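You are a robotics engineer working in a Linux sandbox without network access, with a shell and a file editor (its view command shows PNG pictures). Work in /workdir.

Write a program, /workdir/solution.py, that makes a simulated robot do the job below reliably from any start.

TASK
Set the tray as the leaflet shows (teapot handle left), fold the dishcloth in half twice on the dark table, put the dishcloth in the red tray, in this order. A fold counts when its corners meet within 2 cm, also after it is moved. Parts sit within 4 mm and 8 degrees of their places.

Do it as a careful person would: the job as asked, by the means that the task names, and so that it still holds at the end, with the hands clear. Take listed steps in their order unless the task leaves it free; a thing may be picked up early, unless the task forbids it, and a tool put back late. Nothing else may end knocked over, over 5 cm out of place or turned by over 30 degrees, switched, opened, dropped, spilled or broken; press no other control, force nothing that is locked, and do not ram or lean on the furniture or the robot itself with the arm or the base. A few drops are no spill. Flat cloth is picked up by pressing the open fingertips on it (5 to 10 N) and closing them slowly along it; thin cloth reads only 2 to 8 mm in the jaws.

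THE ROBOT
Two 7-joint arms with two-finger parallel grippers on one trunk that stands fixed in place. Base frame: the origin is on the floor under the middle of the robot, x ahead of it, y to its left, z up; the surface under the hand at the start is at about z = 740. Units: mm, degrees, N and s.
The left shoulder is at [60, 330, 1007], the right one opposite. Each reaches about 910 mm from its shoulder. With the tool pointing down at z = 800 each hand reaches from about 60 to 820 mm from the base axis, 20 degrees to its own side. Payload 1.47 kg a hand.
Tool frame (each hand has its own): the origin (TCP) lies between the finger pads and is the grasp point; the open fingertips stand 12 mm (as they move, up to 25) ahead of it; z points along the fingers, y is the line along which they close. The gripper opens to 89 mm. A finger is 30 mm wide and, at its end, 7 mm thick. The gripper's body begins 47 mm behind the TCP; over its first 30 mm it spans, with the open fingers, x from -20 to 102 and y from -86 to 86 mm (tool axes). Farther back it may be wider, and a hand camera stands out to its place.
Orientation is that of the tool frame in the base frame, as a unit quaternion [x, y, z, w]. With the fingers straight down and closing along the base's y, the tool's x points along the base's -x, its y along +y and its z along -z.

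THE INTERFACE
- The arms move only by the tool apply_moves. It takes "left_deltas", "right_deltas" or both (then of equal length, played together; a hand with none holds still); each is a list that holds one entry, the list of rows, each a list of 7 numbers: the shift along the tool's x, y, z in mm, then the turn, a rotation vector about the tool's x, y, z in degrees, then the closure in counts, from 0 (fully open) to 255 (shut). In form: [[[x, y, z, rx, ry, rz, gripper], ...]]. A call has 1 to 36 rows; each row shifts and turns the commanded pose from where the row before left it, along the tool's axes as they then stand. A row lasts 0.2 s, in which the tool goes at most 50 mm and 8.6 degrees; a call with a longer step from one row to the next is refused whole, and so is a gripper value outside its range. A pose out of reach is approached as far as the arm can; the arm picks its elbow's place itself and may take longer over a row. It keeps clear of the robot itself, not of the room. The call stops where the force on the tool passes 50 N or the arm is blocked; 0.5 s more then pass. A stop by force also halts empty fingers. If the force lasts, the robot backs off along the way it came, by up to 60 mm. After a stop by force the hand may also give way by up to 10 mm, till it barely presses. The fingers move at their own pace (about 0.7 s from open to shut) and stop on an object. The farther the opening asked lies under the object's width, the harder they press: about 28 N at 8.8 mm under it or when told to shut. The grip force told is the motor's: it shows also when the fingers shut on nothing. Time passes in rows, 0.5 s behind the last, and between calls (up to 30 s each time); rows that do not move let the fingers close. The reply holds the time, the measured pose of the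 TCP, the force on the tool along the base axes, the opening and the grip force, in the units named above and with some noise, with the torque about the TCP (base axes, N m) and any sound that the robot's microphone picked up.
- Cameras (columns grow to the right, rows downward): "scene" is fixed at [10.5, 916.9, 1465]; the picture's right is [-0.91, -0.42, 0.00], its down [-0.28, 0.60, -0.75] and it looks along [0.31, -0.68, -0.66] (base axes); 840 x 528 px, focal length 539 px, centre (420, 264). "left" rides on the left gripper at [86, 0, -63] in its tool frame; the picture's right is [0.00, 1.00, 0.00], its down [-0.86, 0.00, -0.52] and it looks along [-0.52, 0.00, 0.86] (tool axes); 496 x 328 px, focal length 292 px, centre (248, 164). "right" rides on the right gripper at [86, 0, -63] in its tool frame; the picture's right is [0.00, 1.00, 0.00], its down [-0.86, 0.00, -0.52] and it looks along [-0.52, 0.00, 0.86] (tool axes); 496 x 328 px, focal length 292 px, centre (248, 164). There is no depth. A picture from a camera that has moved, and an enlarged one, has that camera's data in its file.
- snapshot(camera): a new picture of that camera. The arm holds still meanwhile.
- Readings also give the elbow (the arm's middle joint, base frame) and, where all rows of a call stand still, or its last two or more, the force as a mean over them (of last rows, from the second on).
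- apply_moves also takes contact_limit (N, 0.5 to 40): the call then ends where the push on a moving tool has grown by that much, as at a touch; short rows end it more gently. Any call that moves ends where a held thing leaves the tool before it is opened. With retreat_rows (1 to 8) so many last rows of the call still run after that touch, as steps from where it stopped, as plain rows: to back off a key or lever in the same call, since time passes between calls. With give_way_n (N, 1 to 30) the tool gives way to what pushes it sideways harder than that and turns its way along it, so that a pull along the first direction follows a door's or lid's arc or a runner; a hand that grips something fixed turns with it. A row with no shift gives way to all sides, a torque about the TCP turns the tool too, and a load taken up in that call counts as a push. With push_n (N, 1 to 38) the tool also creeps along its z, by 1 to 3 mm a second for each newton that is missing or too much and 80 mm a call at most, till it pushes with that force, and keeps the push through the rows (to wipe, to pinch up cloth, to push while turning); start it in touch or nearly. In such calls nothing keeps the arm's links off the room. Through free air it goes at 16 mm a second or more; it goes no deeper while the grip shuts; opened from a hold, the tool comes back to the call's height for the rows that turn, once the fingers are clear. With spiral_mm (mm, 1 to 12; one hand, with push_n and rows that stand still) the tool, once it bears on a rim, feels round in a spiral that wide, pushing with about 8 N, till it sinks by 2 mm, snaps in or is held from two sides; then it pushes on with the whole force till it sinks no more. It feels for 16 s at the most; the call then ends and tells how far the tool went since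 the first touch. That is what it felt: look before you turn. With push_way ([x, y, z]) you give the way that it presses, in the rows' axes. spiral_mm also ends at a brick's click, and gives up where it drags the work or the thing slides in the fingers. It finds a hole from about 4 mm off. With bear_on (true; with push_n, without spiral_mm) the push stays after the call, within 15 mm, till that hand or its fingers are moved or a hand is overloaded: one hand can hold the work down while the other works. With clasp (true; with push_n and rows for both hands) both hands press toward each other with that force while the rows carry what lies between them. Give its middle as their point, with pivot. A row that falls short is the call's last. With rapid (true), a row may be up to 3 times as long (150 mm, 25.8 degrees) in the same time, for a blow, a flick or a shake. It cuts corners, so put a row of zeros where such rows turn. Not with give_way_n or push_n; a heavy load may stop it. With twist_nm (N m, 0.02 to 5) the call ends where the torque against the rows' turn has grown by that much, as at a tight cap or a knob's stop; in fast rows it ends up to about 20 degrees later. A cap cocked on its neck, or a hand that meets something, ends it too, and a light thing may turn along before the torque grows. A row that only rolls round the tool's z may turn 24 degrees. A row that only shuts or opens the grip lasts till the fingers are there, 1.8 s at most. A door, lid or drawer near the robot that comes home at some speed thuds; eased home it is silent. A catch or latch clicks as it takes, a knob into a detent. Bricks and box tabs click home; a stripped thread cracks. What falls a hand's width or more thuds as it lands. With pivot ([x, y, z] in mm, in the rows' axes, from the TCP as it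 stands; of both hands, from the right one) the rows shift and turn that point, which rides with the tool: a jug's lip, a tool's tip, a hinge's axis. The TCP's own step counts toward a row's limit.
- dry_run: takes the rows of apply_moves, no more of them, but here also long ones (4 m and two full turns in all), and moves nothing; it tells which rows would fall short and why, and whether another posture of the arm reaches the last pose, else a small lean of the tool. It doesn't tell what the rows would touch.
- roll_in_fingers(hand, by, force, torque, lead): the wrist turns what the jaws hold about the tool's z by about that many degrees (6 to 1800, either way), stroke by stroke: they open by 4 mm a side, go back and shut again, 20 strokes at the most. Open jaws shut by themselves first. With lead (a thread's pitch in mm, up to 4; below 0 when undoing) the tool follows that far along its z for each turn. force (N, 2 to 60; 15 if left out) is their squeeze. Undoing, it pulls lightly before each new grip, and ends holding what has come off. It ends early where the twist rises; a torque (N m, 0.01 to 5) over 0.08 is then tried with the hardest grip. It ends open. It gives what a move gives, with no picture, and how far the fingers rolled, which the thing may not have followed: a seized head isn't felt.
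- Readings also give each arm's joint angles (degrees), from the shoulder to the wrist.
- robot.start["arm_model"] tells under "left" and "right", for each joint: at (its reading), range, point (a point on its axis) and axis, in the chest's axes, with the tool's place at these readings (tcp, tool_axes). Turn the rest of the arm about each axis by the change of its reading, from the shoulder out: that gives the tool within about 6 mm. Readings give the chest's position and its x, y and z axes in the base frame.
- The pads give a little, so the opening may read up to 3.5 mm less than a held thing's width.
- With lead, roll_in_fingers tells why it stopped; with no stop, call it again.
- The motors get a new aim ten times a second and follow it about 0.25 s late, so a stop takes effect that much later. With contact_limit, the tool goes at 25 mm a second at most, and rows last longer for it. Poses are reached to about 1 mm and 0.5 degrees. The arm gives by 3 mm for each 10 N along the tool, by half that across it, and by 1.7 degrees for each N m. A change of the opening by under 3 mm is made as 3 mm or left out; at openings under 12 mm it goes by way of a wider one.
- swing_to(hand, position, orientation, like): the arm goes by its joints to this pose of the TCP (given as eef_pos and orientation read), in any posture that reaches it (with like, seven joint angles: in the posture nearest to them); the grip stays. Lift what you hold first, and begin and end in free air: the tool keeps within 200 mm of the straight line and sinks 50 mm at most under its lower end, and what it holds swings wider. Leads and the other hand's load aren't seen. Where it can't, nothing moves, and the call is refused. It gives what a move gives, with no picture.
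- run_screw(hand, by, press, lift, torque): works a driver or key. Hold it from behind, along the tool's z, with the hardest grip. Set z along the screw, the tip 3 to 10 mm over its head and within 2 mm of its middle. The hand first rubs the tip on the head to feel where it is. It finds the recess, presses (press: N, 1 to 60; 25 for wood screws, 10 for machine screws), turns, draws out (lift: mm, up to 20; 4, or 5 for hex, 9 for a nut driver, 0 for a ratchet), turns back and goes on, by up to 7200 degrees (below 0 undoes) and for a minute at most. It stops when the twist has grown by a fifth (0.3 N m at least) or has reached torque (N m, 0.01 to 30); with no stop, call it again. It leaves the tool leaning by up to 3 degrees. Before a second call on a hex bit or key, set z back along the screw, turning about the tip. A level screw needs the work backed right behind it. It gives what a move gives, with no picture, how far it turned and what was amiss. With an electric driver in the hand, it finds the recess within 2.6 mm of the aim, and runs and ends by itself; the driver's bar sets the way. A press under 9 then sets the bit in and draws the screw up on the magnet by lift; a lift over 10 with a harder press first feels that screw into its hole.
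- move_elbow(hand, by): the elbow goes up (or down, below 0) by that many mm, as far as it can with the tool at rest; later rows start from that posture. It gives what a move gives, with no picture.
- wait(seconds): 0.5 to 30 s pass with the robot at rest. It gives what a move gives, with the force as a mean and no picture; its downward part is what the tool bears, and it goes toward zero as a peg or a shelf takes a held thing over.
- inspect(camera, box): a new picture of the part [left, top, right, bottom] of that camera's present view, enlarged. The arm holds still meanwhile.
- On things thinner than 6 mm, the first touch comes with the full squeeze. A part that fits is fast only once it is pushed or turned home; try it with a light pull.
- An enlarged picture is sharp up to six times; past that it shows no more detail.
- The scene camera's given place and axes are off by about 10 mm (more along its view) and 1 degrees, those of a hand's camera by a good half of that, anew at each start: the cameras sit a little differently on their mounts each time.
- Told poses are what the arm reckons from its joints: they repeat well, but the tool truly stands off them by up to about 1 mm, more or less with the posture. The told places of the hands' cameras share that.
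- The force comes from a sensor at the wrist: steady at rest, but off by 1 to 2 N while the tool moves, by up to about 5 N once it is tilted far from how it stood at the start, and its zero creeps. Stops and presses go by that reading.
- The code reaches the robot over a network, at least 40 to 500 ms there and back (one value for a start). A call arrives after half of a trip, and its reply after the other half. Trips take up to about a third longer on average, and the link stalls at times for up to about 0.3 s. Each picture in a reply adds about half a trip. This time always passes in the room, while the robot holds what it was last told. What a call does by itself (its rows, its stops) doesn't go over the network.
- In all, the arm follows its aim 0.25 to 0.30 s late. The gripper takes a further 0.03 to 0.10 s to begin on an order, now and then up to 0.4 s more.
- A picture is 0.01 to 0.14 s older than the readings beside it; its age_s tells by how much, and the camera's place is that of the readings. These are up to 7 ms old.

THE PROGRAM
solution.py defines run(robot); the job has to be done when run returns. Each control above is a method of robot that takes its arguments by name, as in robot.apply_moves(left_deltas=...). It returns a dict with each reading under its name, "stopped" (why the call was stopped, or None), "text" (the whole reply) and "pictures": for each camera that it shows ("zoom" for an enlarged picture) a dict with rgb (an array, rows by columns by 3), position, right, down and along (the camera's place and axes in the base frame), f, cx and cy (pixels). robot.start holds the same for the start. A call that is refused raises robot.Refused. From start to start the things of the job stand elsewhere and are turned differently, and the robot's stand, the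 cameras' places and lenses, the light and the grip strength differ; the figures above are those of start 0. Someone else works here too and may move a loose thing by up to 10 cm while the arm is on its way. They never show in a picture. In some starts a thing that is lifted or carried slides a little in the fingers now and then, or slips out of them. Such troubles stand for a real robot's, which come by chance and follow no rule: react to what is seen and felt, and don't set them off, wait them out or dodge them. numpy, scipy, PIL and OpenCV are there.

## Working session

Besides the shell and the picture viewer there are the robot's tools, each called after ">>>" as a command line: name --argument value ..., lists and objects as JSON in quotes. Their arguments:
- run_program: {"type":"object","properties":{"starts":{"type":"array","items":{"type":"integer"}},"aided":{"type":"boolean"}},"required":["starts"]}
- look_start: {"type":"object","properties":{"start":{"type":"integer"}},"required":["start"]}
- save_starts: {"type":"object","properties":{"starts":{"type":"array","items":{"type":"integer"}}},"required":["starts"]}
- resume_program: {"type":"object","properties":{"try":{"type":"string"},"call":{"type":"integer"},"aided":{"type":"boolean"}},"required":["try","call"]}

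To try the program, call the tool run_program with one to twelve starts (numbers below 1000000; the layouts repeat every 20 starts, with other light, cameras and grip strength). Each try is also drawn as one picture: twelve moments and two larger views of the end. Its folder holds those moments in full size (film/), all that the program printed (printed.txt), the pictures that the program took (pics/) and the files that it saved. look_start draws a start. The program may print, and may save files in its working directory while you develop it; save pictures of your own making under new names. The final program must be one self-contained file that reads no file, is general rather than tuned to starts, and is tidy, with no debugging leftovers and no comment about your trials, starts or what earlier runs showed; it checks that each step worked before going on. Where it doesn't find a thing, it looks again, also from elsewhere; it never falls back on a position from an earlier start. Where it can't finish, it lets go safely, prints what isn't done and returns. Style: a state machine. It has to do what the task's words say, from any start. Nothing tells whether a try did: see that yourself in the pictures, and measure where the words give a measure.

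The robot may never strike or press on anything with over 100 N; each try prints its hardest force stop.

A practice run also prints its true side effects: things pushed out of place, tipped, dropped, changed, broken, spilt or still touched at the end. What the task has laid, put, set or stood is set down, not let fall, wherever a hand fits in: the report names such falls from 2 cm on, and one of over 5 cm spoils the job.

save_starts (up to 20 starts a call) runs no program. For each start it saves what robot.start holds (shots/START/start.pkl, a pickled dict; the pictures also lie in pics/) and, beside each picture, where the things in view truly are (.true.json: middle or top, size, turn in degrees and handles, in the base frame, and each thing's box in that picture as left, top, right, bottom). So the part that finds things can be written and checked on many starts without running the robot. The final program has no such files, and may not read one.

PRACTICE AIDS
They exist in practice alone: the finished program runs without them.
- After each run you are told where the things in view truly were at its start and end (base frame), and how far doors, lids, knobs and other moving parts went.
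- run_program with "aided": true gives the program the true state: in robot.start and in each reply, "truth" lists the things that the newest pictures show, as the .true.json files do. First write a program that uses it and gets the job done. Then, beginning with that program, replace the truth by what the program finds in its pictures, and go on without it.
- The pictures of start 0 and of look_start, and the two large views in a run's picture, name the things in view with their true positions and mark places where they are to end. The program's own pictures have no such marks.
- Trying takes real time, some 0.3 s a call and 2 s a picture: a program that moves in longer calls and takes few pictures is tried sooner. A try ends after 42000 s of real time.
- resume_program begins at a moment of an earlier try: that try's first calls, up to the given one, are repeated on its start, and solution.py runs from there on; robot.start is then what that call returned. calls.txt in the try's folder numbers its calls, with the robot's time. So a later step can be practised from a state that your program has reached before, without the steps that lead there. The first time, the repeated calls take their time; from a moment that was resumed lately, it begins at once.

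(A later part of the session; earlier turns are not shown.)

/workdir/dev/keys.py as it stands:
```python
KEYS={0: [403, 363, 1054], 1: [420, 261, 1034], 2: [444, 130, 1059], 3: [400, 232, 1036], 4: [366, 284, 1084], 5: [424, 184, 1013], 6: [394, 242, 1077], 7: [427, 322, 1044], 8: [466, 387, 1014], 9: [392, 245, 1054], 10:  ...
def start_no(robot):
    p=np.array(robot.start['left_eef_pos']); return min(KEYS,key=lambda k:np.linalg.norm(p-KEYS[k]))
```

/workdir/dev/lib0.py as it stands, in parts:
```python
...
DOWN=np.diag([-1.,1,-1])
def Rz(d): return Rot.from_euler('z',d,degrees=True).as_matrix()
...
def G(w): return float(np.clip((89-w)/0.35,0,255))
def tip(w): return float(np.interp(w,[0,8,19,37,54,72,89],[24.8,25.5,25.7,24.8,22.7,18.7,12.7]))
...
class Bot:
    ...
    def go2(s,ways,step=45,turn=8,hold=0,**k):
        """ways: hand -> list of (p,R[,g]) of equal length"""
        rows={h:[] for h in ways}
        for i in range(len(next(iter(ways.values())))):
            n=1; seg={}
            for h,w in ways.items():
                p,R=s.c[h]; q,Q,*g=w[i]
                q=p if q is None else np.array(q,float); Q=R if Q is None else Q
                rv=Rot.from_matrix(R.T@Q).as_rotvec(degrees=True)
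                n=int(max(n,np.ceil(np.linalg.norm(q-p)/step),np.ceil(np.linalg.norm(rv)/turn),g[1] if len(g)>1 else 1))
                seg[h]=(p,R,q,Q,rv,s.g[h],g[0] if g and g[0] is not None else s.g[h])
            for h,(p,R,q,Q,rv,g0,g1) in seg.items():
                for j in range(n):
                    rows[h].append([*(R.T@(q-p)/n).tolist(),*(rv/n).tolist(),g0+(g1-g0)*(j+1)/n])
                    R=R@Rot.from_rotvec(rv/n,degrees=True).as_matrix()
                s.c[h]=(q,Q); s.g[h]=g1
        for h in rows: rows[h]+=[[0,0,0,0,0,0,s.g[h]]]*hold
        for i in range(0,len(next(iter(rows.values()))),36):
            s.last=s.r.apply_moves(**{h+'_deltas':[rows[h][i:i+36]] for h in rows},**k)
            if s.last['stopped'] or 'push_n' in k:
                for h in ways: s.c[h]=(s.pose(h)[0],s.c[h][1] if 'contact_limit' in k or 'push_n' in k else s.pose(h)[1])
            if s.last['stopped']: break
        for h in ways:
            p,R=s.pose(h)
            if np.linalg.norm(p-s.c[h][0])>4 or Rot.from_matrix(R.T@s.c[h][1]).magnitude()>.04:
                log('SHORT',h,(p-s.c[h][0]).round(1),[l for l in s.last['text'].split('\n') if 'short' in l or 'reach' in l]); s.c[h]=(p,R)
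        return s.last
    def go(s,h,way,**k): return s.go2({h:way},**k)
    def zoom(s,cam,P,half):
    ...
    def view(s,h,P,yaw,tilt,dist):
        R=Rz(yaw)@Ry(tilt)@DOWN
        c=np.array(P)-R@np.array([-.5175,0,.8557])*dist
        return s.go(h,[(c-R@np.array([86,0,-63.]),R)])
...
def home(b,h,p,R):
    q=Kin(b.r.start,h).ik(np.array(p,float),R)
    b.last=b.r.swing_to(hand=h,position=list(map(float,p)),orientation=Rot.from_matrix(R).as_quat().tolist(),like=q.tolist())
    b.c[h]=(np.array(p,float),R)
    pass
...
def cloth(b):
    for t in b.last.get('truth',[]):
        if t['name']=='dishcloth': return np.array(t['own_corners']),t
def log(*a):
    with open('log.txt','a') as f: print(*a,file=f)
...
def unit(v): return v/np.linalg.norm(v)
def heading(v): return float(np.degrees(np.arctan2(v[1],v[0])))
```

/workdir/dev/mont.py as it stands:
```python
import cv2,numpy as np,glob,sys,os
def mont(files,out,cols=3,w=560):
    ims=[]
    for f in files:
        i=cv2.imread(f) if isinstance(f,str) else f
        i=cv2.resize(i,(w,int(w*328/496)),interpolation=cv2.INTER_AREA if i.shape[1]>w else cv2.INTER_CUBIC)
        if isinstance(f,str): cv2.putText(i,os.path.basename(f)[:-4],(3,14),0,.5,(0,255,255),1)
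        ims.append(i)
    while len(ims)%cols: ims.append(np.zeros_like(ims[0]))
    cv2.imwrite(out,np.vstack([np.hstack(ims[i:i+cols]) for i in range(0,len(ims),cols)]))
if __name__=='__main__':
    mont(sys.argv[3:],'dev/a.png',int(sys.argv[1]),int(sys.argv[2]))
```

>>> run_program --starts '[9,11,8,10,17,1]' --aided true

```text
start 9: the program ran to its end; ended at 70 s after 34 calls; force stops 0; side effects: none; picture: runs/010_start9/film.png
truly, at the start (base frame, mm): clay teapot middle [340.0, 283.0, 772.0], turned -3.0 degrees; tea strainer middle [321.0, 150.0, 758.0], turned 110.0 degrees; teapot lid middle [314.0, 62.0, 756.0], turned 93.0 degrees; green tea caddy middle [405.0, 152.0, 775.0], turned 87.0 degrees; caddy lid middle [400.0, 66.0, 750.0], turned 94.0 degrees; tasting cup middle [390.0, 400.0, 765.0], turned 94.0 degrees; tasting cup middle [598.0, 442.0, 765.0], turned -101.0 degrees; tasting cup middle [514.0, 423.0, 765.0], turned -13.0 degrees; tasting cup middle [469.0, 545.0, 765.0], turned -31.0 degrees; dishcloth middle [436.0, -135.0, 741.0], its own corners [[254.0, 0.0, 741.0], [266.0, -273.0, 741.0], [609.0, -264.0, 741.0], [597.0, 9.0, 742.0]], 100% lying open; dark table top [580.0, 0.0, 740.0], turned -90.0 degrees; towel basket top [450.0, -400.0, 745.0], turned -90.0 degrees; bamboo tea tray middle [535.0, 225.0, 748.0], turned -90.0 degrees
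truly, at the end (base frame, mm): clay teapot middle [340.0, 283.0, 772.0], turned -3.0 degrees; tea strainer middle [321.0, 150.0, 758.0], turned 110.0 degrees; teapot lid middle [314.0, 62.0, 756.0], turned 93.0 degrees; green tea caddy middle [405.0, 152.0, 775.0], turned 87.0 degrees; caddy lid middle [400.0, 66.0, 750.0], turned 94.0 degrees; tasting cup middle [390.0, 400.0, 765.0], turned 94.0 degrees; tasting cup middle [598.0, 442.0, 765.0], turned -101.0 degrees; tasting cup middle [514.0, 423.0, 765.0], turned -13.0 degrees; tasting cup middle [469.0, 545.0, 765.0], turned -31.0 degrees; dishcloth middle [499.0, -144.0, 744.0], its own corners [[523.0, -12.0, 744.0], [535.0, -272.0, 745.0], [554.0, -278.0, 741.0], [555.0, -5.0, 742.0]], 46% lying open; dark table top [580.0, 0.0, 740.0], turned -90.0 degrees; towel basket top [450.0, -400.0, 745.0], turned -90.0 degrees; bamboo tea tray middle [535.0, 225.0, 748.0], turned -90.0 degrees; red tray middle [450.0, -400.0, 755.0], turned -90.0 degrees; tea tray leaflet middle [794.0, 179.0, 873.0], turned -96.0 degrees

start 11: the program ran to its end; ended at 62 s after 34 calls; force stops 0; side effects: none; picture: runs/010_start11/film.png
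truly, at the start (base frame, mm): clay teapot middle [415.0, 356.0, 772.0], turned -3.0 degrees; tea strainer middle [331.0, 190.0, 758.0], turned 95.0 degrees; teapot lid middle [345.0, 109.0, 756.0], turned 84.0 degrees; green tea caddy middle [442.0, 223.0, 775.0], turned 100.0 degrees; caddy lid middle [576.0, 94.0, 750.0], turned 160.0 degrees; tasting cup middle [613.0, 477.0, 765.0], turned -10.0 degrees; tasting cup middle [518.0, 539.0, 765.0], turned 152.0 degrees; tasting cup middle [681.0, 586.0, 765.0], turned -40.0 degrees; tasting cup middle [411.0, 516.0, 765.0], turned 85.0 degrees; dishcloth middle [469.0, -90.0, 741.0], its own corners [[296.0, 56.0, 741.0], [292.0, -218.0, 741.0], [634.0, -228.0, 741.0], [638.0, 45.0, 742.0]], 100% lying open; dark table top [630.0, 50.0, 740.0], turned -90.0 degrees; towel basket top [500.0, -350.0, 745.0], turned -90.0 degrees; bamboo tea tray middle [585.0, 275.0, 748.0], turned -90.0 degrees
truly, at the end (base frame, mm): clay teapot middle [415.0, 356.0, 772.0], turned -3.0 degrees; tea strainer middle [331.0, 190.0, 758.0], turned 95.0 degrees; teapot lid middle [345.0, 109.0, 756.0], turned 84.0 degrees; green tea caddy middle [442.0, 223.0, 775.0], turned 100.0 degrees; caddy lid middle [576.0, 94.0, 750.0], turned 160.0 degrees; tasting cup middle [518.0, 539.0, 765.0], turned 152.0 degrees; tasting cup middle [411.0, 516.0, 765.0], turned 85.0 degrees; dishcloth middle [505.0, -103.0, 743.0], its own corners [[535.0, 28.0, 744.0], [522.0, -236.0, 743.0], [544.0, -240.0, 741.0], [564.0, 33.0, 741.0]], 46% lying open; dark table top [630.0, 50.0, 740.0], turned -90.0 degrees; towel basket top [500.0, -350.0, 745.0], turned -90.0 degrees; bamboo tea tray middle [585.0, 275.0, 748.0], turned -90.0 degrees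; red tray middle [500.0, -350.0, 755.0], turned -90.0 degrees

start 8: the program ran to its end; ended at 81 s after 34 calls; force stops 0; side effects: none; picture: runs/010_start8/film.png
truly, at the start (base frame, mm): clay teapot middle [324.0, 327.0, 772.0], turned -3.0 degrees; tea strainer middle [302.0, 192.0, 758.0], turned 75.0 degrees; teapot lid middle [299.0, 106.0, 756.0], turned 96.0 degrees; green tea caddy middle [401.0, 210.0, 775.0], turned 91.0 degrees; caddy lid middle [417.0, 93.0, 750.0], turned -84.0 degrees; tasting cup middle [323.0, 465.0, 765.0], turned 72.0 degrees; tasting cup middle [492.0, 542.0, 765.0], turned -27.0 degrees; tasting cup middle [629.0, 555.0, 765.0], turned 134.0 degrees; tasting cup middle [429.0, 456.0, 765.0], turned -8.0 degrees; dishcloth middle [425.0, -88.0, 741.0], its own corners [[251.0, 57.0, 741.0], [248.0, -217.0, 741.0], [591.0, -227.0, 741.0], [594.0, 47.0, 742.0]], 100% lying open; dark table top [580.0, 50.0, 740.0], turned -90.0 degrees; towel basket top [450.0, -350.0, 745.0], turned -90.0 degrees; bamboo tea tray middle [535.0, 275.0, 748.0], turned -90.0 degrees; tea tray leaflet middle [762.0, 263.0, 873.0], turned -84.0 degrees; red tray middle [450.0, -350.0, 755.0], turned -90.0 degrees
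truly, at the end (base frame, mm): clay teapot middle [324.0, 327.0, 772.0], turned -3.0 degrees; tea strainer middle [302.0, 192.0, 758.0], turned 75.0 degrees; teapot lid middle [299.0, 106.0, 756.0], turned 96.0 degrees; green tea caddy middle [401.0, 210.0, 775.0], turned 91.0 degrees; caddy lid middle [417.0, 93.0, 750.0], turned -84.0 degrees; tasting cup middle [323.0, 465.0, 765.0], turned 72.0 degrees; tasting cup middle [492.0, 542.0, 765.0], turned -27.0 degrees; tasting cup middle [629.0, 555.0, 765.0], turned 134.0 degrees; tasting cup middle [429.0, 456.0, 765.0], turned -8.0 degrees; dishcloth middle [503.0, -97.0, 744.0], its own corners [[536.0, 32.0, 744.0], [500.0, -199.0, 743.0], [551.0, -233.0, 741.0], [563.0, 41.0, 742.0]], 46% lying open; dark table top [580.0, 50.0, 740.0], turned -90.0 degrees; towel basket top [450.0, -350.0, 745.0], turned -90.0 degrees; bamboo tea tray middle [535.0, 275.0, 748.0], turned -90.0 degrees; red tray middle [450.0, -350.0, 755.0], turned -90.0 degrees; tea tray leaflet middle [762.0, 263.0, 873.0], turned -84.0 degrees

start 10: the program ran to its end; ended at 71 s after 34 calls; force stops 0; side effects: none; picture: runs/010_start10/film.png
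truly, at the start (base frame, mm): clay teapot middle [274.0, 381.0, 772.0], turned -10.0 degrees; tea strainer middle [231.0, 251.0, 758.0], turned 99.0 degrees; teapot lid middle [244.0, 170.0, 756.0], turned 87.0 degrees; green tea caddy middle [549.0, 506.0, 775.0], turned -78.0 degrees; caddy lid middle [341.0, 224.0, 750.0], turned 95.0 degrees; tasting cup middle [314.0, 514.0, 765.0], turned -79.0 degrees; tasting cup middle [650.0, 605.0, 765.0], turned -61.0 degrees; tasting cup middle [459.0, 543.0, 765.0], turned 46.0 degrees; tasting cup middle [344.0, 623.0, 765.0], turned 60.0 degrees; dishcloth middle [428.0, -33.0, 741.0], its own corners [[243.0, 98.0, 741.0], [261.0, -175.0, 741.0], [604.0, -158.0, 741.0], [586.0, 115.0, 742.0]], 100% lying open; dark table top [530.0, 100.0, 740.0], turned -90.0 degrees; towel basket top [400.0, -300.0, 745.0], turned -90.0 degrees; bamboo tea tray middle [485.0, 325.0, 748.0], turned -90.0 degrees; tea tray leaflet middle [721.0, 326.0, 873.0], turned -96.0 degrees; red tray middle [400.0, -300.0, 755.0], turned -90.0 degrees
truly, at the end (base frame, mm): clay teapot middle [274.0, 381.0, 772.0], turned -10.0 degrees; tea strainer middle [231.0, 251.0, 758.0], turned 99.0 degrees; teapot lid middle [244.0, 170.0, 756.0], turned 87.0 degrees; green tea caddy middle [549.0, 506.0, 775.0], turned -78.0 degrees; caddy lid middle [341.0, 224.0, 750.0], turned 95.0 degrees; tasting cup middle [314.0, 514.0, 765.0], turned -79.0 degrees; tasting cup middle [650.0, 605.0, 765.0], turned -61.0 degrees; tasting cup middle [459.0, 543.0, 765.0], turned 46.0 degrees; tasting cup middle [344.0, 623.0, 765.0], turned 60.0 degrees; dishcloth middle [474.0, -21.0, 746.0], its own corners [[498.0, 67.0, 744.0], [502.0, -135.0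, 743.0], [527.0, -150.0, 741.0], [528.0, 122.0, 742.0]], 41% lying open; dark table top [530.0, 100.0, 740.0], turned -90.0 degrees; towel basket top [400.0, -300.0, 745.0], turned -90.0 degrees; bamboo tea tray middle [485.0, 325.0, 748.0], turned -90.0 degrees; tea tray leaflet middle [721.0, 326.0, 873.0], turned -96.0 degrees; red tray middle [400.0, -300.0, 755.0], turned -90.0 degrees

start 17: the program ran to its end; ended at 80 s after 40 calls; force stops 0; side effects: none; picture: runs/010_start17/film.png
truly, at the start (base frame, mm): clay teapot middle [321.0, 373.0, 772.0], turned 178.0 degrees; tea strainer middle [252.0, 240.0, 758.0], turned 30.0 degrees; teapot lid middle [259.0, 61.0, 756.0], turned 88.0 degrees; green tea caddy middle [300.0, 145.0, 775.0], turned 61.0 degrees; caddy lid middle [342.0, 68.0, 750.0], turned 90.0 degrees; tasting cup middle [366.0, 505.0, 765.0], turned -35.0 degrees; tasting cup middle [478.0, 514.0, 765.0], turned -155.0 degrees; tasting cup middle [460.0, 422.0, 765.0], turned -156.0 degrees; tasting cup middle [706.0, 375.0, 765.0], turned 77.0 degrees; dishcloth middle [437.0, -130.0, 741.0], its own corners [[260.0, 12.0, 741.0], [261.0, -261.0, 741.0], [605.0, -265.0, 741.0], [603.0, 9.0, 742.0]], 100% lying open; dark table top [530.0, 0.0, 740.0], turned -90.0 degrees; towel basket top [400.0, -400.0, 745.0], turned -90.0 degrees; bamboo tea tray middle [485.0, 225.0, 748.0], turned -90.0 degrees; tea tray leaflet middle [718.0, 90.0, 873.0], turned -96.0 degrees; red tray middle [400.0, -400.0, 755.0], turned -90.0 degrees
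truly, at the end (base frame, mm): clay teapot middle [321.0, 373.0, 772.0], turned 178.0 degrees; tea strainer middle [252.0, 240.0, 758.0], turned 30.0 degrees; teapot lid middle [259.0, 61.0, 756.0], turned 88.0 degrees; green tea caddy middle [300.0, 145.0, 775.0], turned 61.0 degrees; caddy lid middle [342.0, 68.0, 750.0], turned 90.0 degrees; tasting cup middle [366.0, 505.0, 765.0], turned -35.0 degrees; tasting cup middle [478.0, 514.0, 765.0], turned -155.0 degrees; tasting cup middle [460.0, 422.0, 765.0], turned -156.0 degrees; tasting cup middle [706.0, 375.0, 765.0], turned 77.0 degrees; dishcloth middle [540.0, -118.0, 743.0], its own corners [[583.0, 16.0, 751.0], [540.0, -249.0, 744.0], [584.0, -255.0, 741.0], [627.0, 6.0, 742.0]], 46% lying open; dark table top [530.0, 0.0, 740.0], turned -90.0 degrees; towel basket top [400.0, -400.0, 745.0], turned -90.0 degrees; bamboo tea tray middle [485.0, 225.0, 748.0], turned -90.0 degrees; tea tray leaflet middle [735.0, 89.0, 873.0], turned -95.0 degrees; red tray middle [400.0, -400.0, 755.0], turned -90.0 degrees

start 1: the program ran to its end; ended at 67 s after 34 calls; force stops 0; side effects: none; picture: runs/010_start1/film.png
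truly, at the start (base frame, mm): clay teapot middle [367.0, 294.0, 772.0], turned 1.0 degrees; tea strainer middle [361.0, 162.0, 758.0], turned 104.0 degrees; teapot lid middle [327.0, 77.0, 756.0], turned 90.0 degrees; green tea caddy middle [452.0, 164.0, 775.0], turned 94.0 degrees; caddy lid middle [431.0, 60.0, 750.0], turned 97.0 degrees; tasting cup middle [380.0, 542.0, 765.0], turned 46.0 degrees; tasting cup middle [772.0, 397.0, 765.0], turned 54.0 degrees; tasting cup middle [527.0, 416.0, 765.0], turned 47.0 degrees; tasting cup middle [376.0, 451.0, 765.0], turned -14.0 degrees; dishcloth middle [466.0, -130.0, 741.0], its own corners [[286.0, 7.0, 741.0], [295.0, -266.0, 741.0], [638.0, -261.0, 741.0], [629.0, 12.0, 742.0]], 100% lying open; dark table top [630.0, 0.0, 740.0], turned -90.0 degrees; towel basket top [500.0, -400.0, 745.0], turned -90.0 degrees; bamboo tea tray middle [585.0, 225.0, 748.0], turned -90.0 degrees; red tray middle [500.0, -400.0, 755.0], turned -90.0 degrees
truly, at the end (base frame, mm): clay teapot middle [367.0, 294.0, 772.0], turned 1.0 degrees; tea strainer middle [361.0, 162.0, 758.0], turned 104.0 degrees; teapot lid middle [327.0, 77.0, 756.0], turned 90.0 degrees; green tea caddy middle [452.0, 164.0, 775.0], turned 94.0 degrees; caddy lid middle [431.0, 60.0, 750.0], turned 97.0 degrees; tasting cup middle [380.0, 542.0, 765.0], turned 46.0 degrees; tasting cup middle [772.0, 397.0, 765.0], turned 54.0 degrees; tasting cup middle [527.0, 416.0, 765.0], turned 47.0 degrees; tasting cup middle [376.0, 451.0, 765.0], turned -14.0 degrees; dishcloth middle [494.0, -148.0, 746.0], its own corners [[555.0, -24.0, 743.0], [514.0, -280.0, 749.0], [547.0, -282.0, 741.0], [561.0, -10.0, 742.0]], 44% lying open; towel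 basket top [499.0, -405.0, 745.0], turned -90.0 degrees; bamboo tea tray middle [585.0, 225.0, 748.0], turned -90.0 degrees; red tray middle [499.0, -405.0, 755.0], turned -90.0 degrees
```

```bash
cd /workdir; for s in 9 11 8 10 17 1; do cat runs/010_start$s/log.txt; done; ls runs/010_start9/pics | grep png; python3 dev/mont.py 4 450 $(for s in 9 11 8 10; do ls runs/010_start$s/pics/*.png | grep -v 000_ | grep -E "right.png" | tail -4; done)
```

```text
PARAM 9 ('x', 36, 9, 18, 12, 0, 80, 0)
left 0 bal -0.45 z 740.9 F [-1.3, 2.5, 11.1] w 0.0 0.0
SHORT left [-1.3  2.4 -4.1] []
left 1 bal -0.18 z 741.3 F [-0.6, 2.2, 9.8] w 5.6 2.5
right 0 bal -0.86 z 740.8 F [-3.1, -1.1, 12.3] w 2.5 2.5
lifted NR NL FR FL [[275, -261, 741], [275, -1, 744], [574, -272, 741], [570, 2, 742]] w 2.5 2.5 err [[-299, 11, 0], [-295, -3, 2]]
dragged NR NL FR FL [[260, -261, 753], [258, -3, 755], [554, -278, 741], [554, -5, 742]] w 2.5 2.5 err [[-294, 17, 12], [-296, 2, 13]]
end NR NL FR FL [[529, -270, 744], [524, -8, 745], [554, -278, 741], [555, -5, 741]] w 2.5 2.5 err [[-25, 8, 3], [-31, -3, 4]]
SHORT right [2.4 2.8 2.1] []
open NR NL FR FL [[535, -272, 745], [523, -12, 744], [554, -278, 741], [555, -5, 742]] w 79.7 79.7 err [[-19, 6, 4], [-32, -7, 2]]
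up NR NL FR FL [[535, -272, 745], [523, -12, 744], [554, -278, 741], [555, -5, 742]] w 79.7 79.7 err [[-19, 6, 4], [-32, -7, 2]]
PARAM 11 ('x', 36, 9, 18, 25, 35, 80, 0)
left 0 bal -0.95 z 740.9 F [-1.9, 1.5, 10.5] w 0.0 0.0
SHORT left [-1.7  1.7 -4.9] []
left 1 bal -0.29 z 740.9 F [-1.0, 0.7, 9.7] w 2.4 2.4
SHORT right [-2.6 -0.8 -4.4] []
right 0 bal -1.10 z 740.6 F [-2.1, -1.9, 10.8] w 8.4 1.9
lifted NR NL FR FL [[293, -204, 741], [316, 54, 746], [589, -242, 741], [611, 31, 742]] w 2.4 1.9 err [[-296, 38, 0], [-295, 23, 4]]
dragged NR NL FR FL [[252, -202, 746], [267, 56, 760], [545, -240, 741], [564, 33, 742]] w 2.4 1.9 err [[-293, 38, 5], [-297, 23, 18]]
end NR NL FR FL [[512, -224, 754], [531, 34, 773], [545, -240, 741], [564, 33, 741]] w 2.4 2.4 err [[-33, 16, 13], [-33, 1, 32]]
SHORT left [-3.1 -2.4  2.7] []
SHORT right [-0.9  3.8  0.9] []
open NR NL FR FL [[522, -236, 743], [535, 28, 744], [544, -240, 741], [564, 33, 741]] w 79.7 79.9 err [[-22, 4, 2], [-29, -5, 3]]
SHORT left [  1.5   4.2 -83.9] ['left hand out of reach, approached as far as the arm can: row 2 (row 2: the arm is stretched; short by 9.0 mm and 0.0 degrees)']
SHORT right [  0.7  -3.4 -76.2] ['left hand out of reach, approached as far as the arm can: row 2 (row 2: the arm is stretched; short by 9.0 mm and 0.0 degrees)']
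up NR NL FR FL [[522, -236, 743], [535, 28, 744], [544, -240, 741], [564, 33, 741]] w 79.7 79.9 err [[-22, 4, 2], [-29, -5, 3]]
PARAM 8 ('y', 36, 9, 8, 15, 40, 70, 0)
SHORT left [-1.7  1.1 -3.9] []
left 0 bal 1.22 z 740.6 F [-2.0, 2.2, 12.7] w 1.6 1.6
right 0 bal -0.11 z 741.0 F [-2.8, -0.4, 13.0] w 0.0 0.0
right 1 bal -0.01 z 741.0 F [-1.2, -0.2, 10.6] w 4.7 5.2
lifted NR NL FR FL [[244, -185, 741], [252, 44, 751], [579, -225, 741], [585, 49, 742]] w 1.6 5.2 err [[-335, 40, 0], [-333, -5, 9]]
dragged NR NL FR FL [[220, -175, 746], [229, 44, 762], [550, -233, 741], [564, 40, 742]] w 1.6 5.2 err [[-330, 58, 5], [-335, 4, 20]]
SHORT left [-19.4  -8.1  41.6] ['left hand out of reach, approached as far as the arm can: row 22 (row 22: the arm is stretched; short by 10.0 mm and 1.0 degrees)']
SHORT right [-11.8  11.2  32.5] ['left hand out of reach, approached as far as the arm can: row 22 (row 22: the arm is stretched; short by 10.0 mm and 1.0 degrees)']
end NR NL FR FL [[515, -196, 775], [531, 23, 795], [551, -233, 741], [563, 41, 742]] w 1.6 2.3 err [[-36, 37, 34], [-32, -18, 53]]
SHORT right [-1.1  4.4 -1. ] []
open NR NL FR FL [[500, -199, 743], [536, 32, 744], [551, -233, 741], [563, 41, 742]] w 69.7 69.7 err [[-51, 34, 2], [-27, -9, 2]]
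SHORT left [  2.3  10.  -66.5] ['left hand out of reach, approached as far as the arm can: row 2 (row 2: the arm is stretched; short by 17.0 mm and 0.0 degrees)']
SHORT right [  1.9 -17.4 -55.8] ['left hand out of reach, approached as far as the arm can: row 2 (row 2: the arm is stretched; short by 17.0 mm and 0.0 degrees)']
up NR NL FR FL [[500, -199, 743], [536, 32, 744], [551, -233, 741], [563, 41, 742]] w 69.7 69.7 err [[-51, 34, 2], [-27, -9, 2]]
PARAM 10 ('d', 36, 16, 0, 12, 0, 70, 90)
left 0 bal 1.40 z 741.0 F [-1.9, 3.0, 14.2] w 0.0 0.0
left 1 bal 1.16 z 740.8 F [-2.2, 2.3, 13.7] w 5.5 2.2
SHORT right [-1.5 -1.5 -4.2] []
right 0 bal -1.12 z 741.4 F [-1.3, -1.8, 11.4] w 1.9 1.9
lifted NR NL FR FL [[236, -128, 741], [265, 76, 742], [548, -146, 741], [548, 127, 742]] w 2.2 1.9 err [[-312, 18, 0], [-283, -51, 0]]
dragged NR NL FR FL [[221, -123, 748], [246, 74, 754], [525, -150, 741], [528, 123, 742]] w 2.2 1.9 err [[-304, 27, 7], [-282, -49, 12]]
SHORT left [ -2.8 -13.1   2.6] []
SHORT right [ 0.7 12.7  4.5] []
end NR NL FR FL [[515, -120, 744], [509, 70, 747], [526, -150, 741], [528, 123, 742]] w 1.9 2.2 err [[-11, 30, 3], [-19, -53, 5]]
SHORT left [-0.3 -5.   2. ] []
SHORT right [0.8 5.1 1.7] []
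open NR NL FR FL [[491, -132, 744], [499, 67, 743], [527, -149, 741], [528, 122, 742]] w 69.9 69.9 err [[-36, 17, 3], [-29, -55, 1]]
SHORT left [ 4.2 13.7 -4.1] []
SHORT right [ -0.1 -14.1  -5.7] []
up NR NL FR FL [[502, -135, 743], [498, 67, 744], [527, -150, 741], [528, 122, 742]] w 69.9 69.9 err [[-25, 15, 2], [-30, -55, 2]]
PARAM 17 ('e', 36, -8, 18, 12, 20, 70, 0)
left 0 bal 1.04 z 740.0 F [1.1, 1.1, 7.8] w 0.0 0.0
SHORT left [-2.   2.5 -5.5] []
left 1 bal 0.99 z 740.0 F [1.3, 1.2, 7.8] w 2.1 2.1
right 0 bal 1.05 z 739.9 F [0.9, -1.8, 7.6] w 0.0 0.0
right 1 bal 0.85 z 739.9 F [1.1, -1.7, 7.3] w 2.4 2.4
lifted NR NL FR FL [[262, -236, 752], [273, 10, 751], [560, -254, 741], [581, 11, 742]] w 2.1 2.4 err [[-298, 18, 11], [-308, -1, 9]]
dragged NR NL FR FL [[242, -233, 766], [254, 8, 766], [538, -249, 741], [562, 16, 742]] w 2.1 2.4 err [[-296, 16, 25], [-308, -8, 24]]
end NR NL FR FL [[537, -247, 754], [561, 12, 756], [550, -252, 741], [593, 11, 742]] w 2.1 2.4 err [[-13, 5, 13], [-32, 1, 14]]
open NR NL FR FL [[540, -249, 744], [584, 16, 748], [584, -255, 741], [627, 6, 742]] w 70.3 69.6 err [[-44, 6, 3], [-43, 10, 6]]
up NR NL FR FL [[540, -249, 744], [583, 16, 751], [584, -255, 741], [627, 6, 742]] w 70.3 69.6 err [[-44, 6, 3], [-44, 10, 9]]
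PARAM 1 ('r', 30, 22, 0, 12, 0, 70, 90)
SHORT left [-0.8  2.2 -4.2] []
left 0 bal -0.10 z 741.4 F [-2.0, 2.2, 10.6] w 2.3 2.3
right 0 bal -0.38 z 741.2 F [-3.2, -1.4, 13.8] w 0.0 0.0
right 1 bal -0.26 z 741.0 F [-1.6, -1.4, 9.9] w 2.3 2.3
lifted NR NL FR FL [[283, -250, 768], [285, 7, 759], [603, -274, 741], [617, -1, 742]] w 2.3 2.3 err [[-320, 24, 27], [-332, 8, 17]]
dragged NR NL FR FL [[227, -252, 781], [229, 5, 773], [545, -283, 741], [561, -10, 742]] w 2.3 2.3 err [[-318, 31, 40], [-332, 15, 31]]
SHORT left [-1.6 -5.7  1.1] []
end NR NL FR FL [[543, -278, 770], [557, -18, 762], [548, -280, 741], [561, -10, 742]] w 2.0 2.7 err [[-5, 2, 29], [-4, -8, 20]]
SHORT right [1.3 6.9 1. ] []
open NR NL FR FL [[554, -249, 794], [564, -29, 750], [547, -281, 741], [561, -10, 742]] w 70.6 69.4 err [[7, 32, 53], [3, -19, 8]]
SHORT left [ 2.2  4.5 -2.2] []
SHORT right [-2.  -5.9 -0.5] []
up NR NL FR FL [[514, -280, 749], [555, -24, 743], [547, -282, 741], [561, -10, 742]] w 70.6 69.4 err [[-33, 2, 8], [-6, -14, 1]]
000_left.png
000_right.png
000_scene.png
009_left.png
017_left.png
025_right.png
033_right.png
036_right.png
044_right.png
```

View /workdir/dev/a.png

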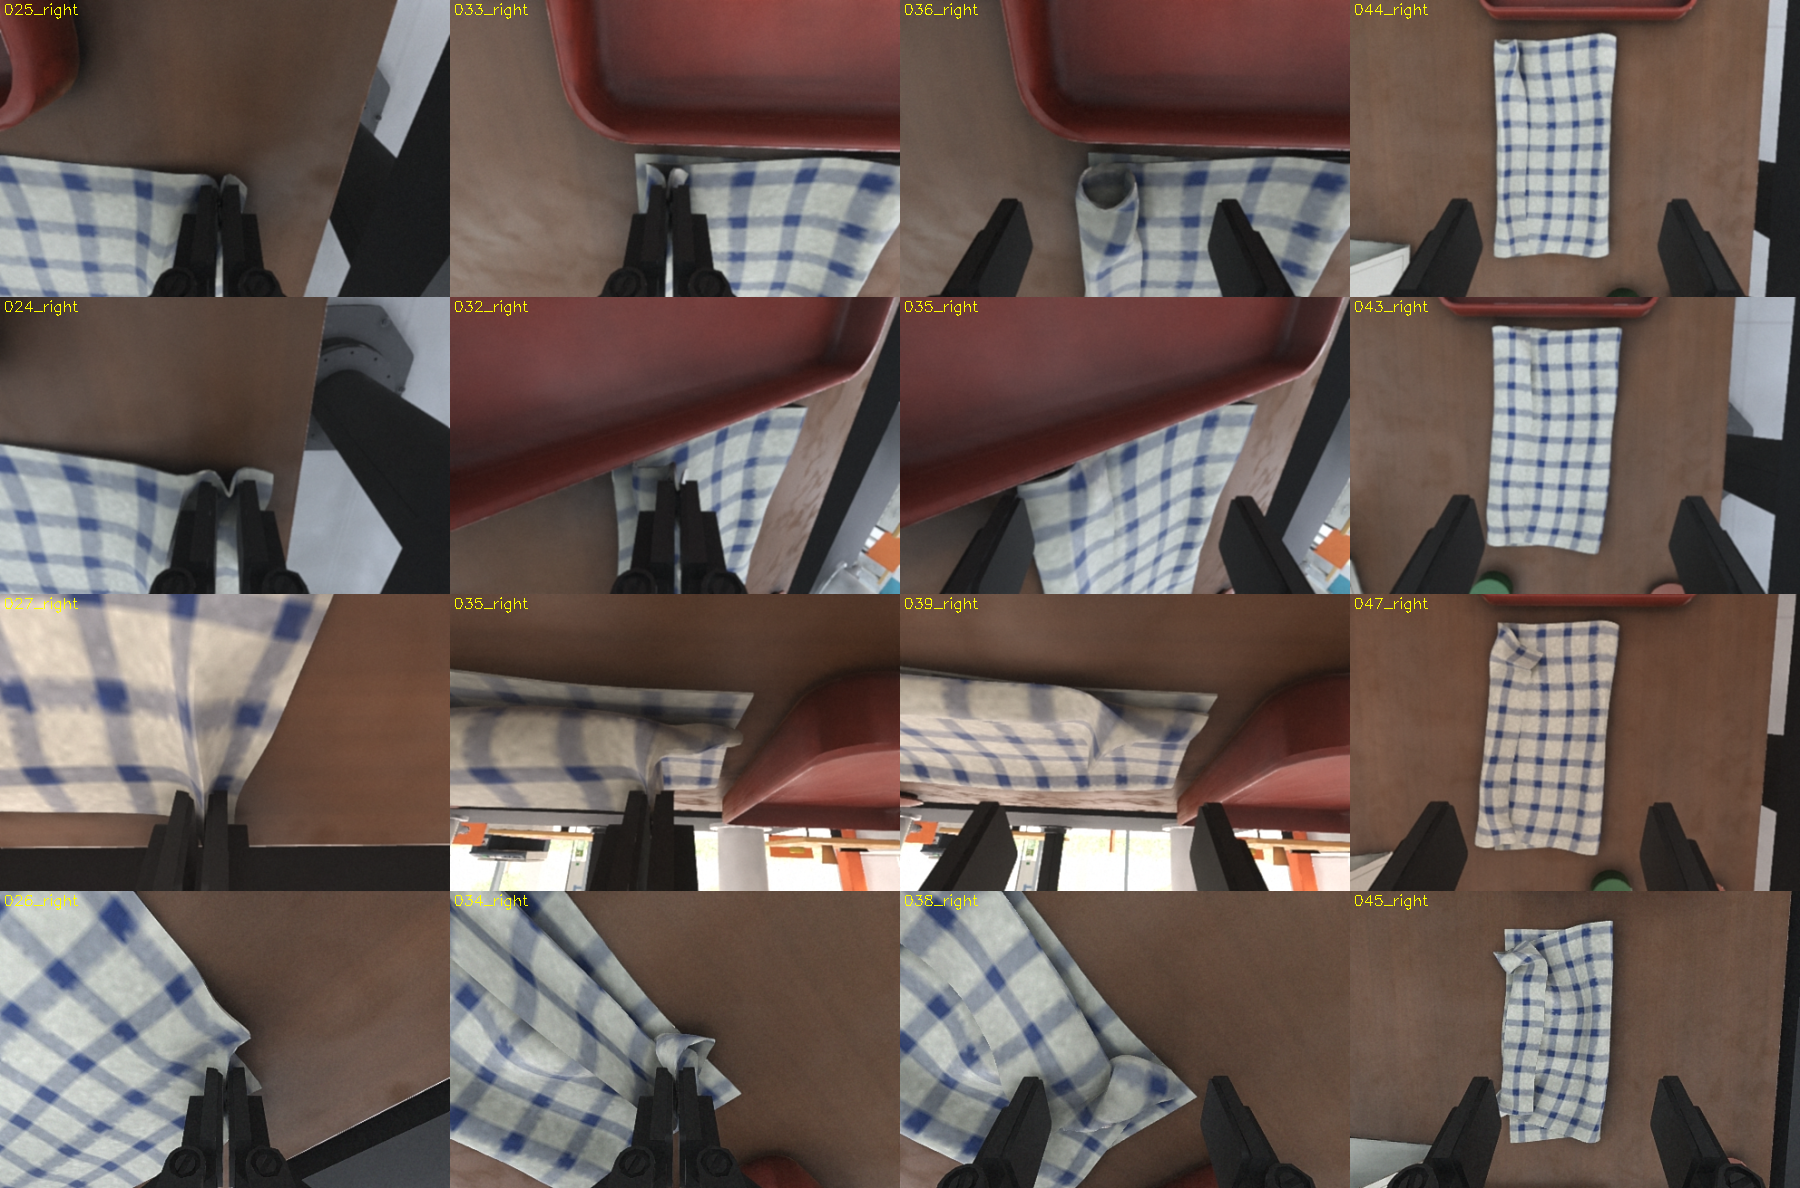

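```bash
cd /workdir; python3 dev/mont.py 4 450 $(for s in 9 11 10 17; do ls runs/010_start$s/pics/*left.png | grep -v 000_ ; done) $(for s in 17 1; do ls runs/010_start$s/pics/*.png | grep -v 000_ | grep -E "right.png" | tail -4; done)
```

```text
(no output)
```

View /workdir/dev/a.png

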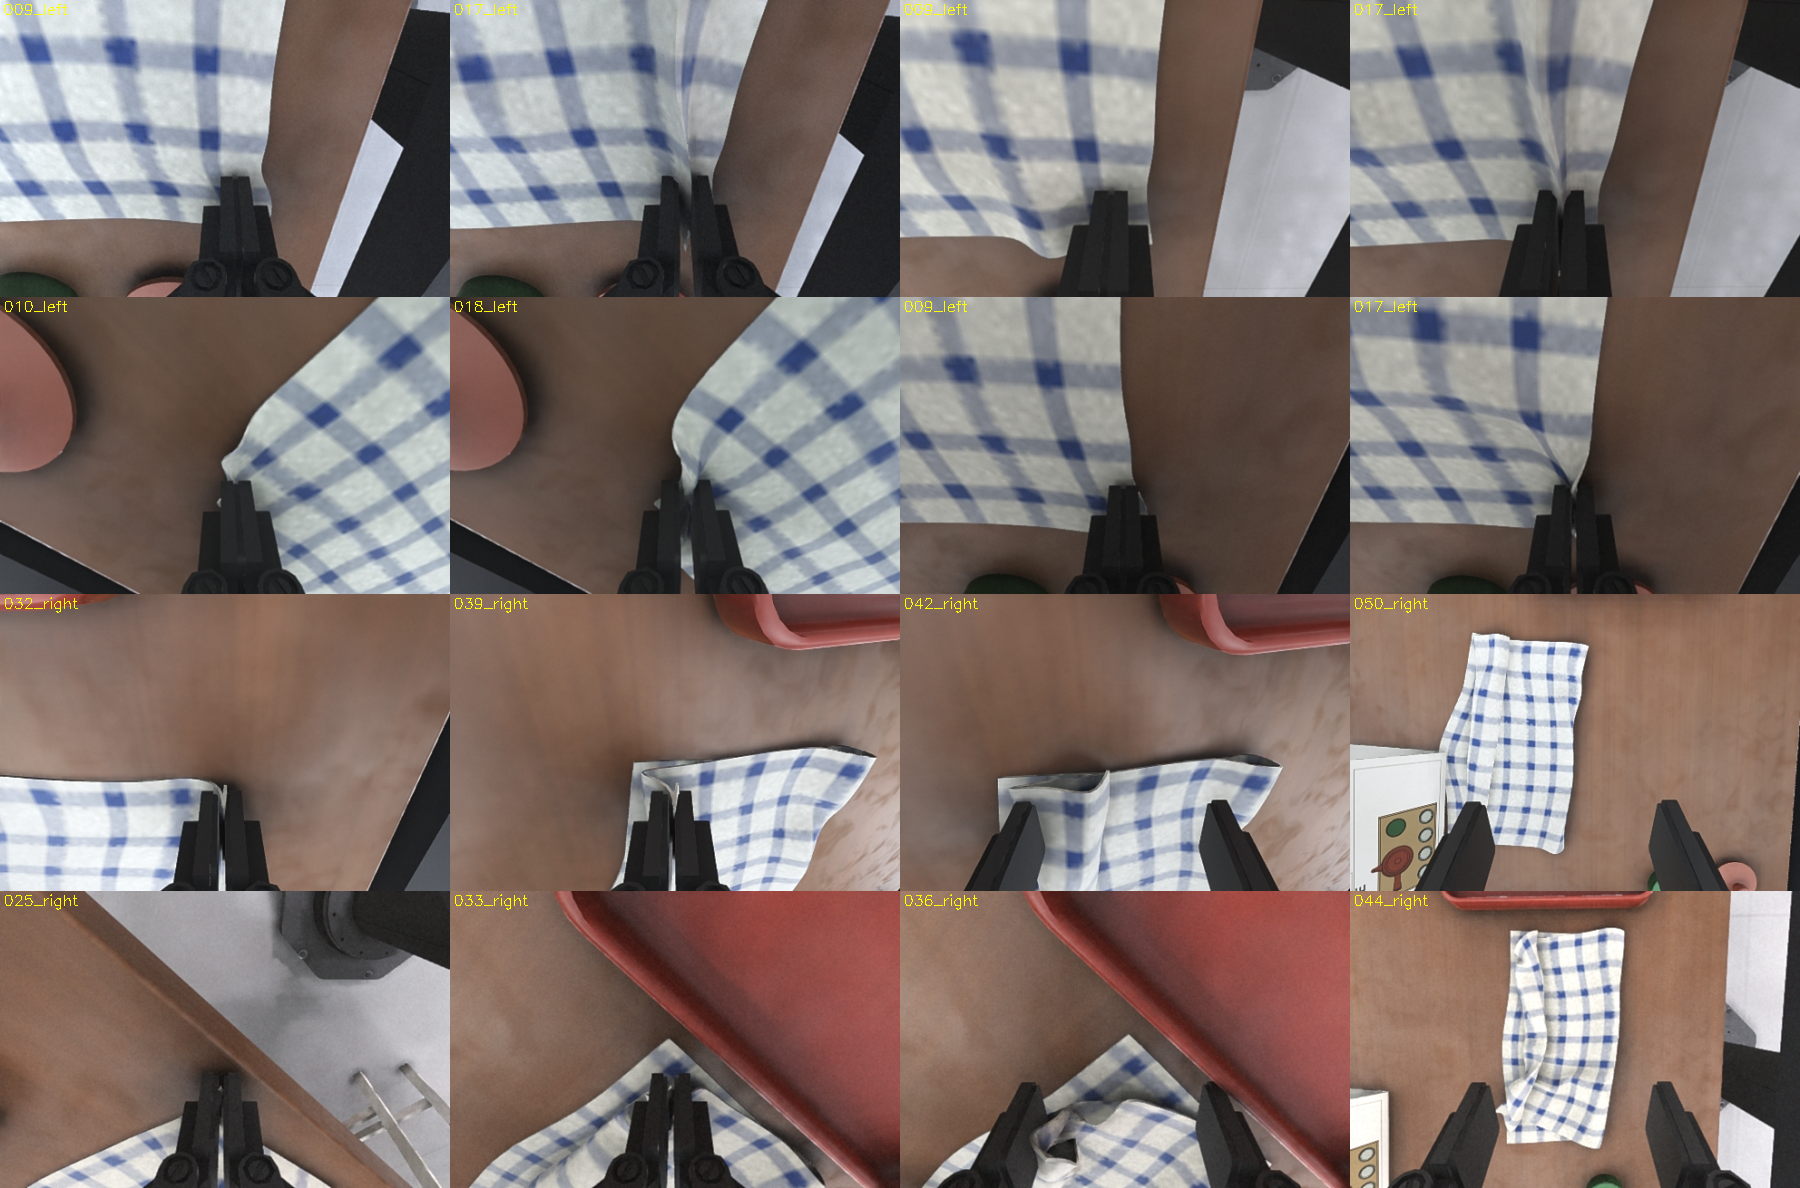

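```bash
cd /workdir; sed -i 's/>4 or Rot.from_matrix(R.T@s.c\[h\]\[1\]).magnitude()>.04/>8 or Rot.from_matrix(R.T@s.c[h][1]).magnitude()>.06/' dev/lib0.py
cat > dev/cl.py <<'E'
def at(p,z): return np.r_[p[:2],z]
def now(b):
    b.last=b.r.wait(seconds=.5); c=cloth(b); return c[0] if c else None
def widths(b,P): return [b.last[h+'_gripper_width'] for h in P]
def pinch(b,P,R,W,F=8,thick=1,rate=6):
    b.go2({h:[(at(P[h],850),R[h],G(W)),(at(P[h],780),R[h]),(at(P[h],743+thick+tip(W)),R[h])] for h in P},hold=1)
    r0=b.last
    r=b.go2({h:[(None,None,None,3)] for h in P},push_n=F,bear_on=True)
    bal=[round((R[h].T@(np.array(r[h+'_ft_torque'])-r0[h+'_ft_torque']))[0]/(F*(W+7)/2000),2) for h in P]
    ws=np.linspace(W,14,int((W-14)/rate)+1)[1:]
    r2=b.go2({h:[(b.c[h][0]+Z*(tip(w)-tip(W)),None,G(w),1) for w in ws]+[(None,None,255,1),(None,None,255,2)] for h in P},push_n=F)
    w0=widths(b,P)
    b.go2({h:[(at(P[h],790),R[h])] for h in P},step=15,hold=1)
    for h in P: b.c[h]=(b.pose(h)[0],b.c[h][1])
    log(' pinch W',W,'bal',bal,'z',[round(r[h+'_eef_pos'][2]-tip(W),1) for h in P],'F',[r2[h+'_force'][2] for h in P],'w',w0,widths(b,P))
    return min(widths(b,P))>.8
def lay(b,P,R,d,L,end,tilt=35,zend=14,over=1.25):
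    """hang from tips at P, then lay down moving along d; the tips end at P+end"""
    ax=np.cross(Z,d); H=L+20
    def pose(h,s,z,f):
        T=Rot.from_rotvec(ax*tilt*f,degrees=True).as_matrix()@R[h]
        return (at(P[h]+end+d*s,740+z)-T[:,2]*25,T)
    S=L*over+30
    b.go2({h:[(at(P[h],765+H),R[h]),pose(h,-S,H,0)] for h in P},step=25,hold=4)
    b.zoom('scene',at(np.mean(list(P.values()),0)+end-d*S,830),190)
    b.go2({h:[pose(h,-S+40,L-15,.2),pose(h,0,zend,1)] for h in P},step=18,hold=1)
    return {h:b.c[h] for h in P}
E
cat > dev/e6.py <<'E'
def run(robot):
    b=Bot(robot); sn=start_no(robot)
    W,two,tilt,zend={9:(50,0,30,20),11:(60,1,30,20),8:(70,0,30,25),10:(85,1,30,20),12:(60,0,0,10),1:(70,1,40,25)}[sn]
    log('PARAM',sn,W,two,tilt,zend)
    C,t=cloth(b)
    home(b,'right',[420,C[:,1].min()-50,1000],Rz(120)@DOWN)
    home(b,'left',[420,C[:,1].max()+150,1000],Rz(200)@DOWN)
    ix=C[:,0].argsort(); n=ix[:2][C[ix[:2],1].argsort()]; f=ix[2:][C[ix[2:],1].argsort()]; o=np.r_[n,f]
    def state(tag):
        c=now(b)[o]; log(tag,'NR NL FR FL',c.astype(int).tolist(),'e1',(c[:2]-c[2:]).astype(int)[:,:2].tolist(),'e2',(c[[0,2]]-c[[1,3]]).astype(int)[:,:2].tolist()); return c
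    for k in range(3):
        NR,NL,FR,FL=state('flat')
        ex=unit((FL-NL+FR-NR)*[1,1,0]); ey=np.cross(Z,ex); a=heading(ex)
        P={'left':(NL+FL)/2-ey*20,'right':(NR+FR)/2+ey*20}; R={h:Rz(90+a)@DOWN for h in P}
        if pinch(b,P,R,W): break
    state('lifted')
    mid=(P['left']+P['right'])/2
    lay(b,P,R,-ex,171.5-W/2,ex*(325-mid[0])+ey*10,tilt,zend); robot.snapshot(camera='right')
    b.go2({h:[(None,None,G(25),1),(None,None,None,2),(b.c[h][0]-ex*25+Z*12,None),(b.c[h][0]-ex*45+Z*80,None)] for h in P},step=15)
    NR,NL,FR,FL=c=state('fold1')
    b.go('left',[([350,300,1000],Rz(180)@DOWN)])
    M=c.mean(0)-ex*84
    b.view('right',M,180,25,330); robot.snapshot(camera='right')
    if not two: P={'right':M}; R={'right':Rz(180+a)@DOWN}
    else:
        P={'right':M+ex*66,'left':M-ex*62}; R={'right':Rz(180+a)@DOWN,'left':Rz(360+a)@DOWN}
        b.go('right',[(at(P['right'],900),R['right'])]); home(b,'left',at(P['left']+ey*150,950),R['left'])
    for k in range(1):
        if pinch(b,P,R,W,thick=4): break
    robot.snapshot(camera='right'); state('lifted')
    lay(b,P,R,-ey,137-W/2,-ey*60,tilt,zend); robot.snapshot(camera='right')
    b.go2({h:[(None,None,G(25),1),(None,None,None,2),(b.c[h][0]-ey*25+Z*12,None),(b.c[h][0]-ey*45+Z*80,None)] for h in P},step=15)
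    c=state('fold2')
    if two: b.go('left',[([350,300,1000],None)])
    b.view('right',M,180,25,300); robot.snapshot(camera='right')
E
cat dev/lib0.py dev/keys.py dev/cl.py dev/e6.py > solution.py
```

```text
(no output)
```

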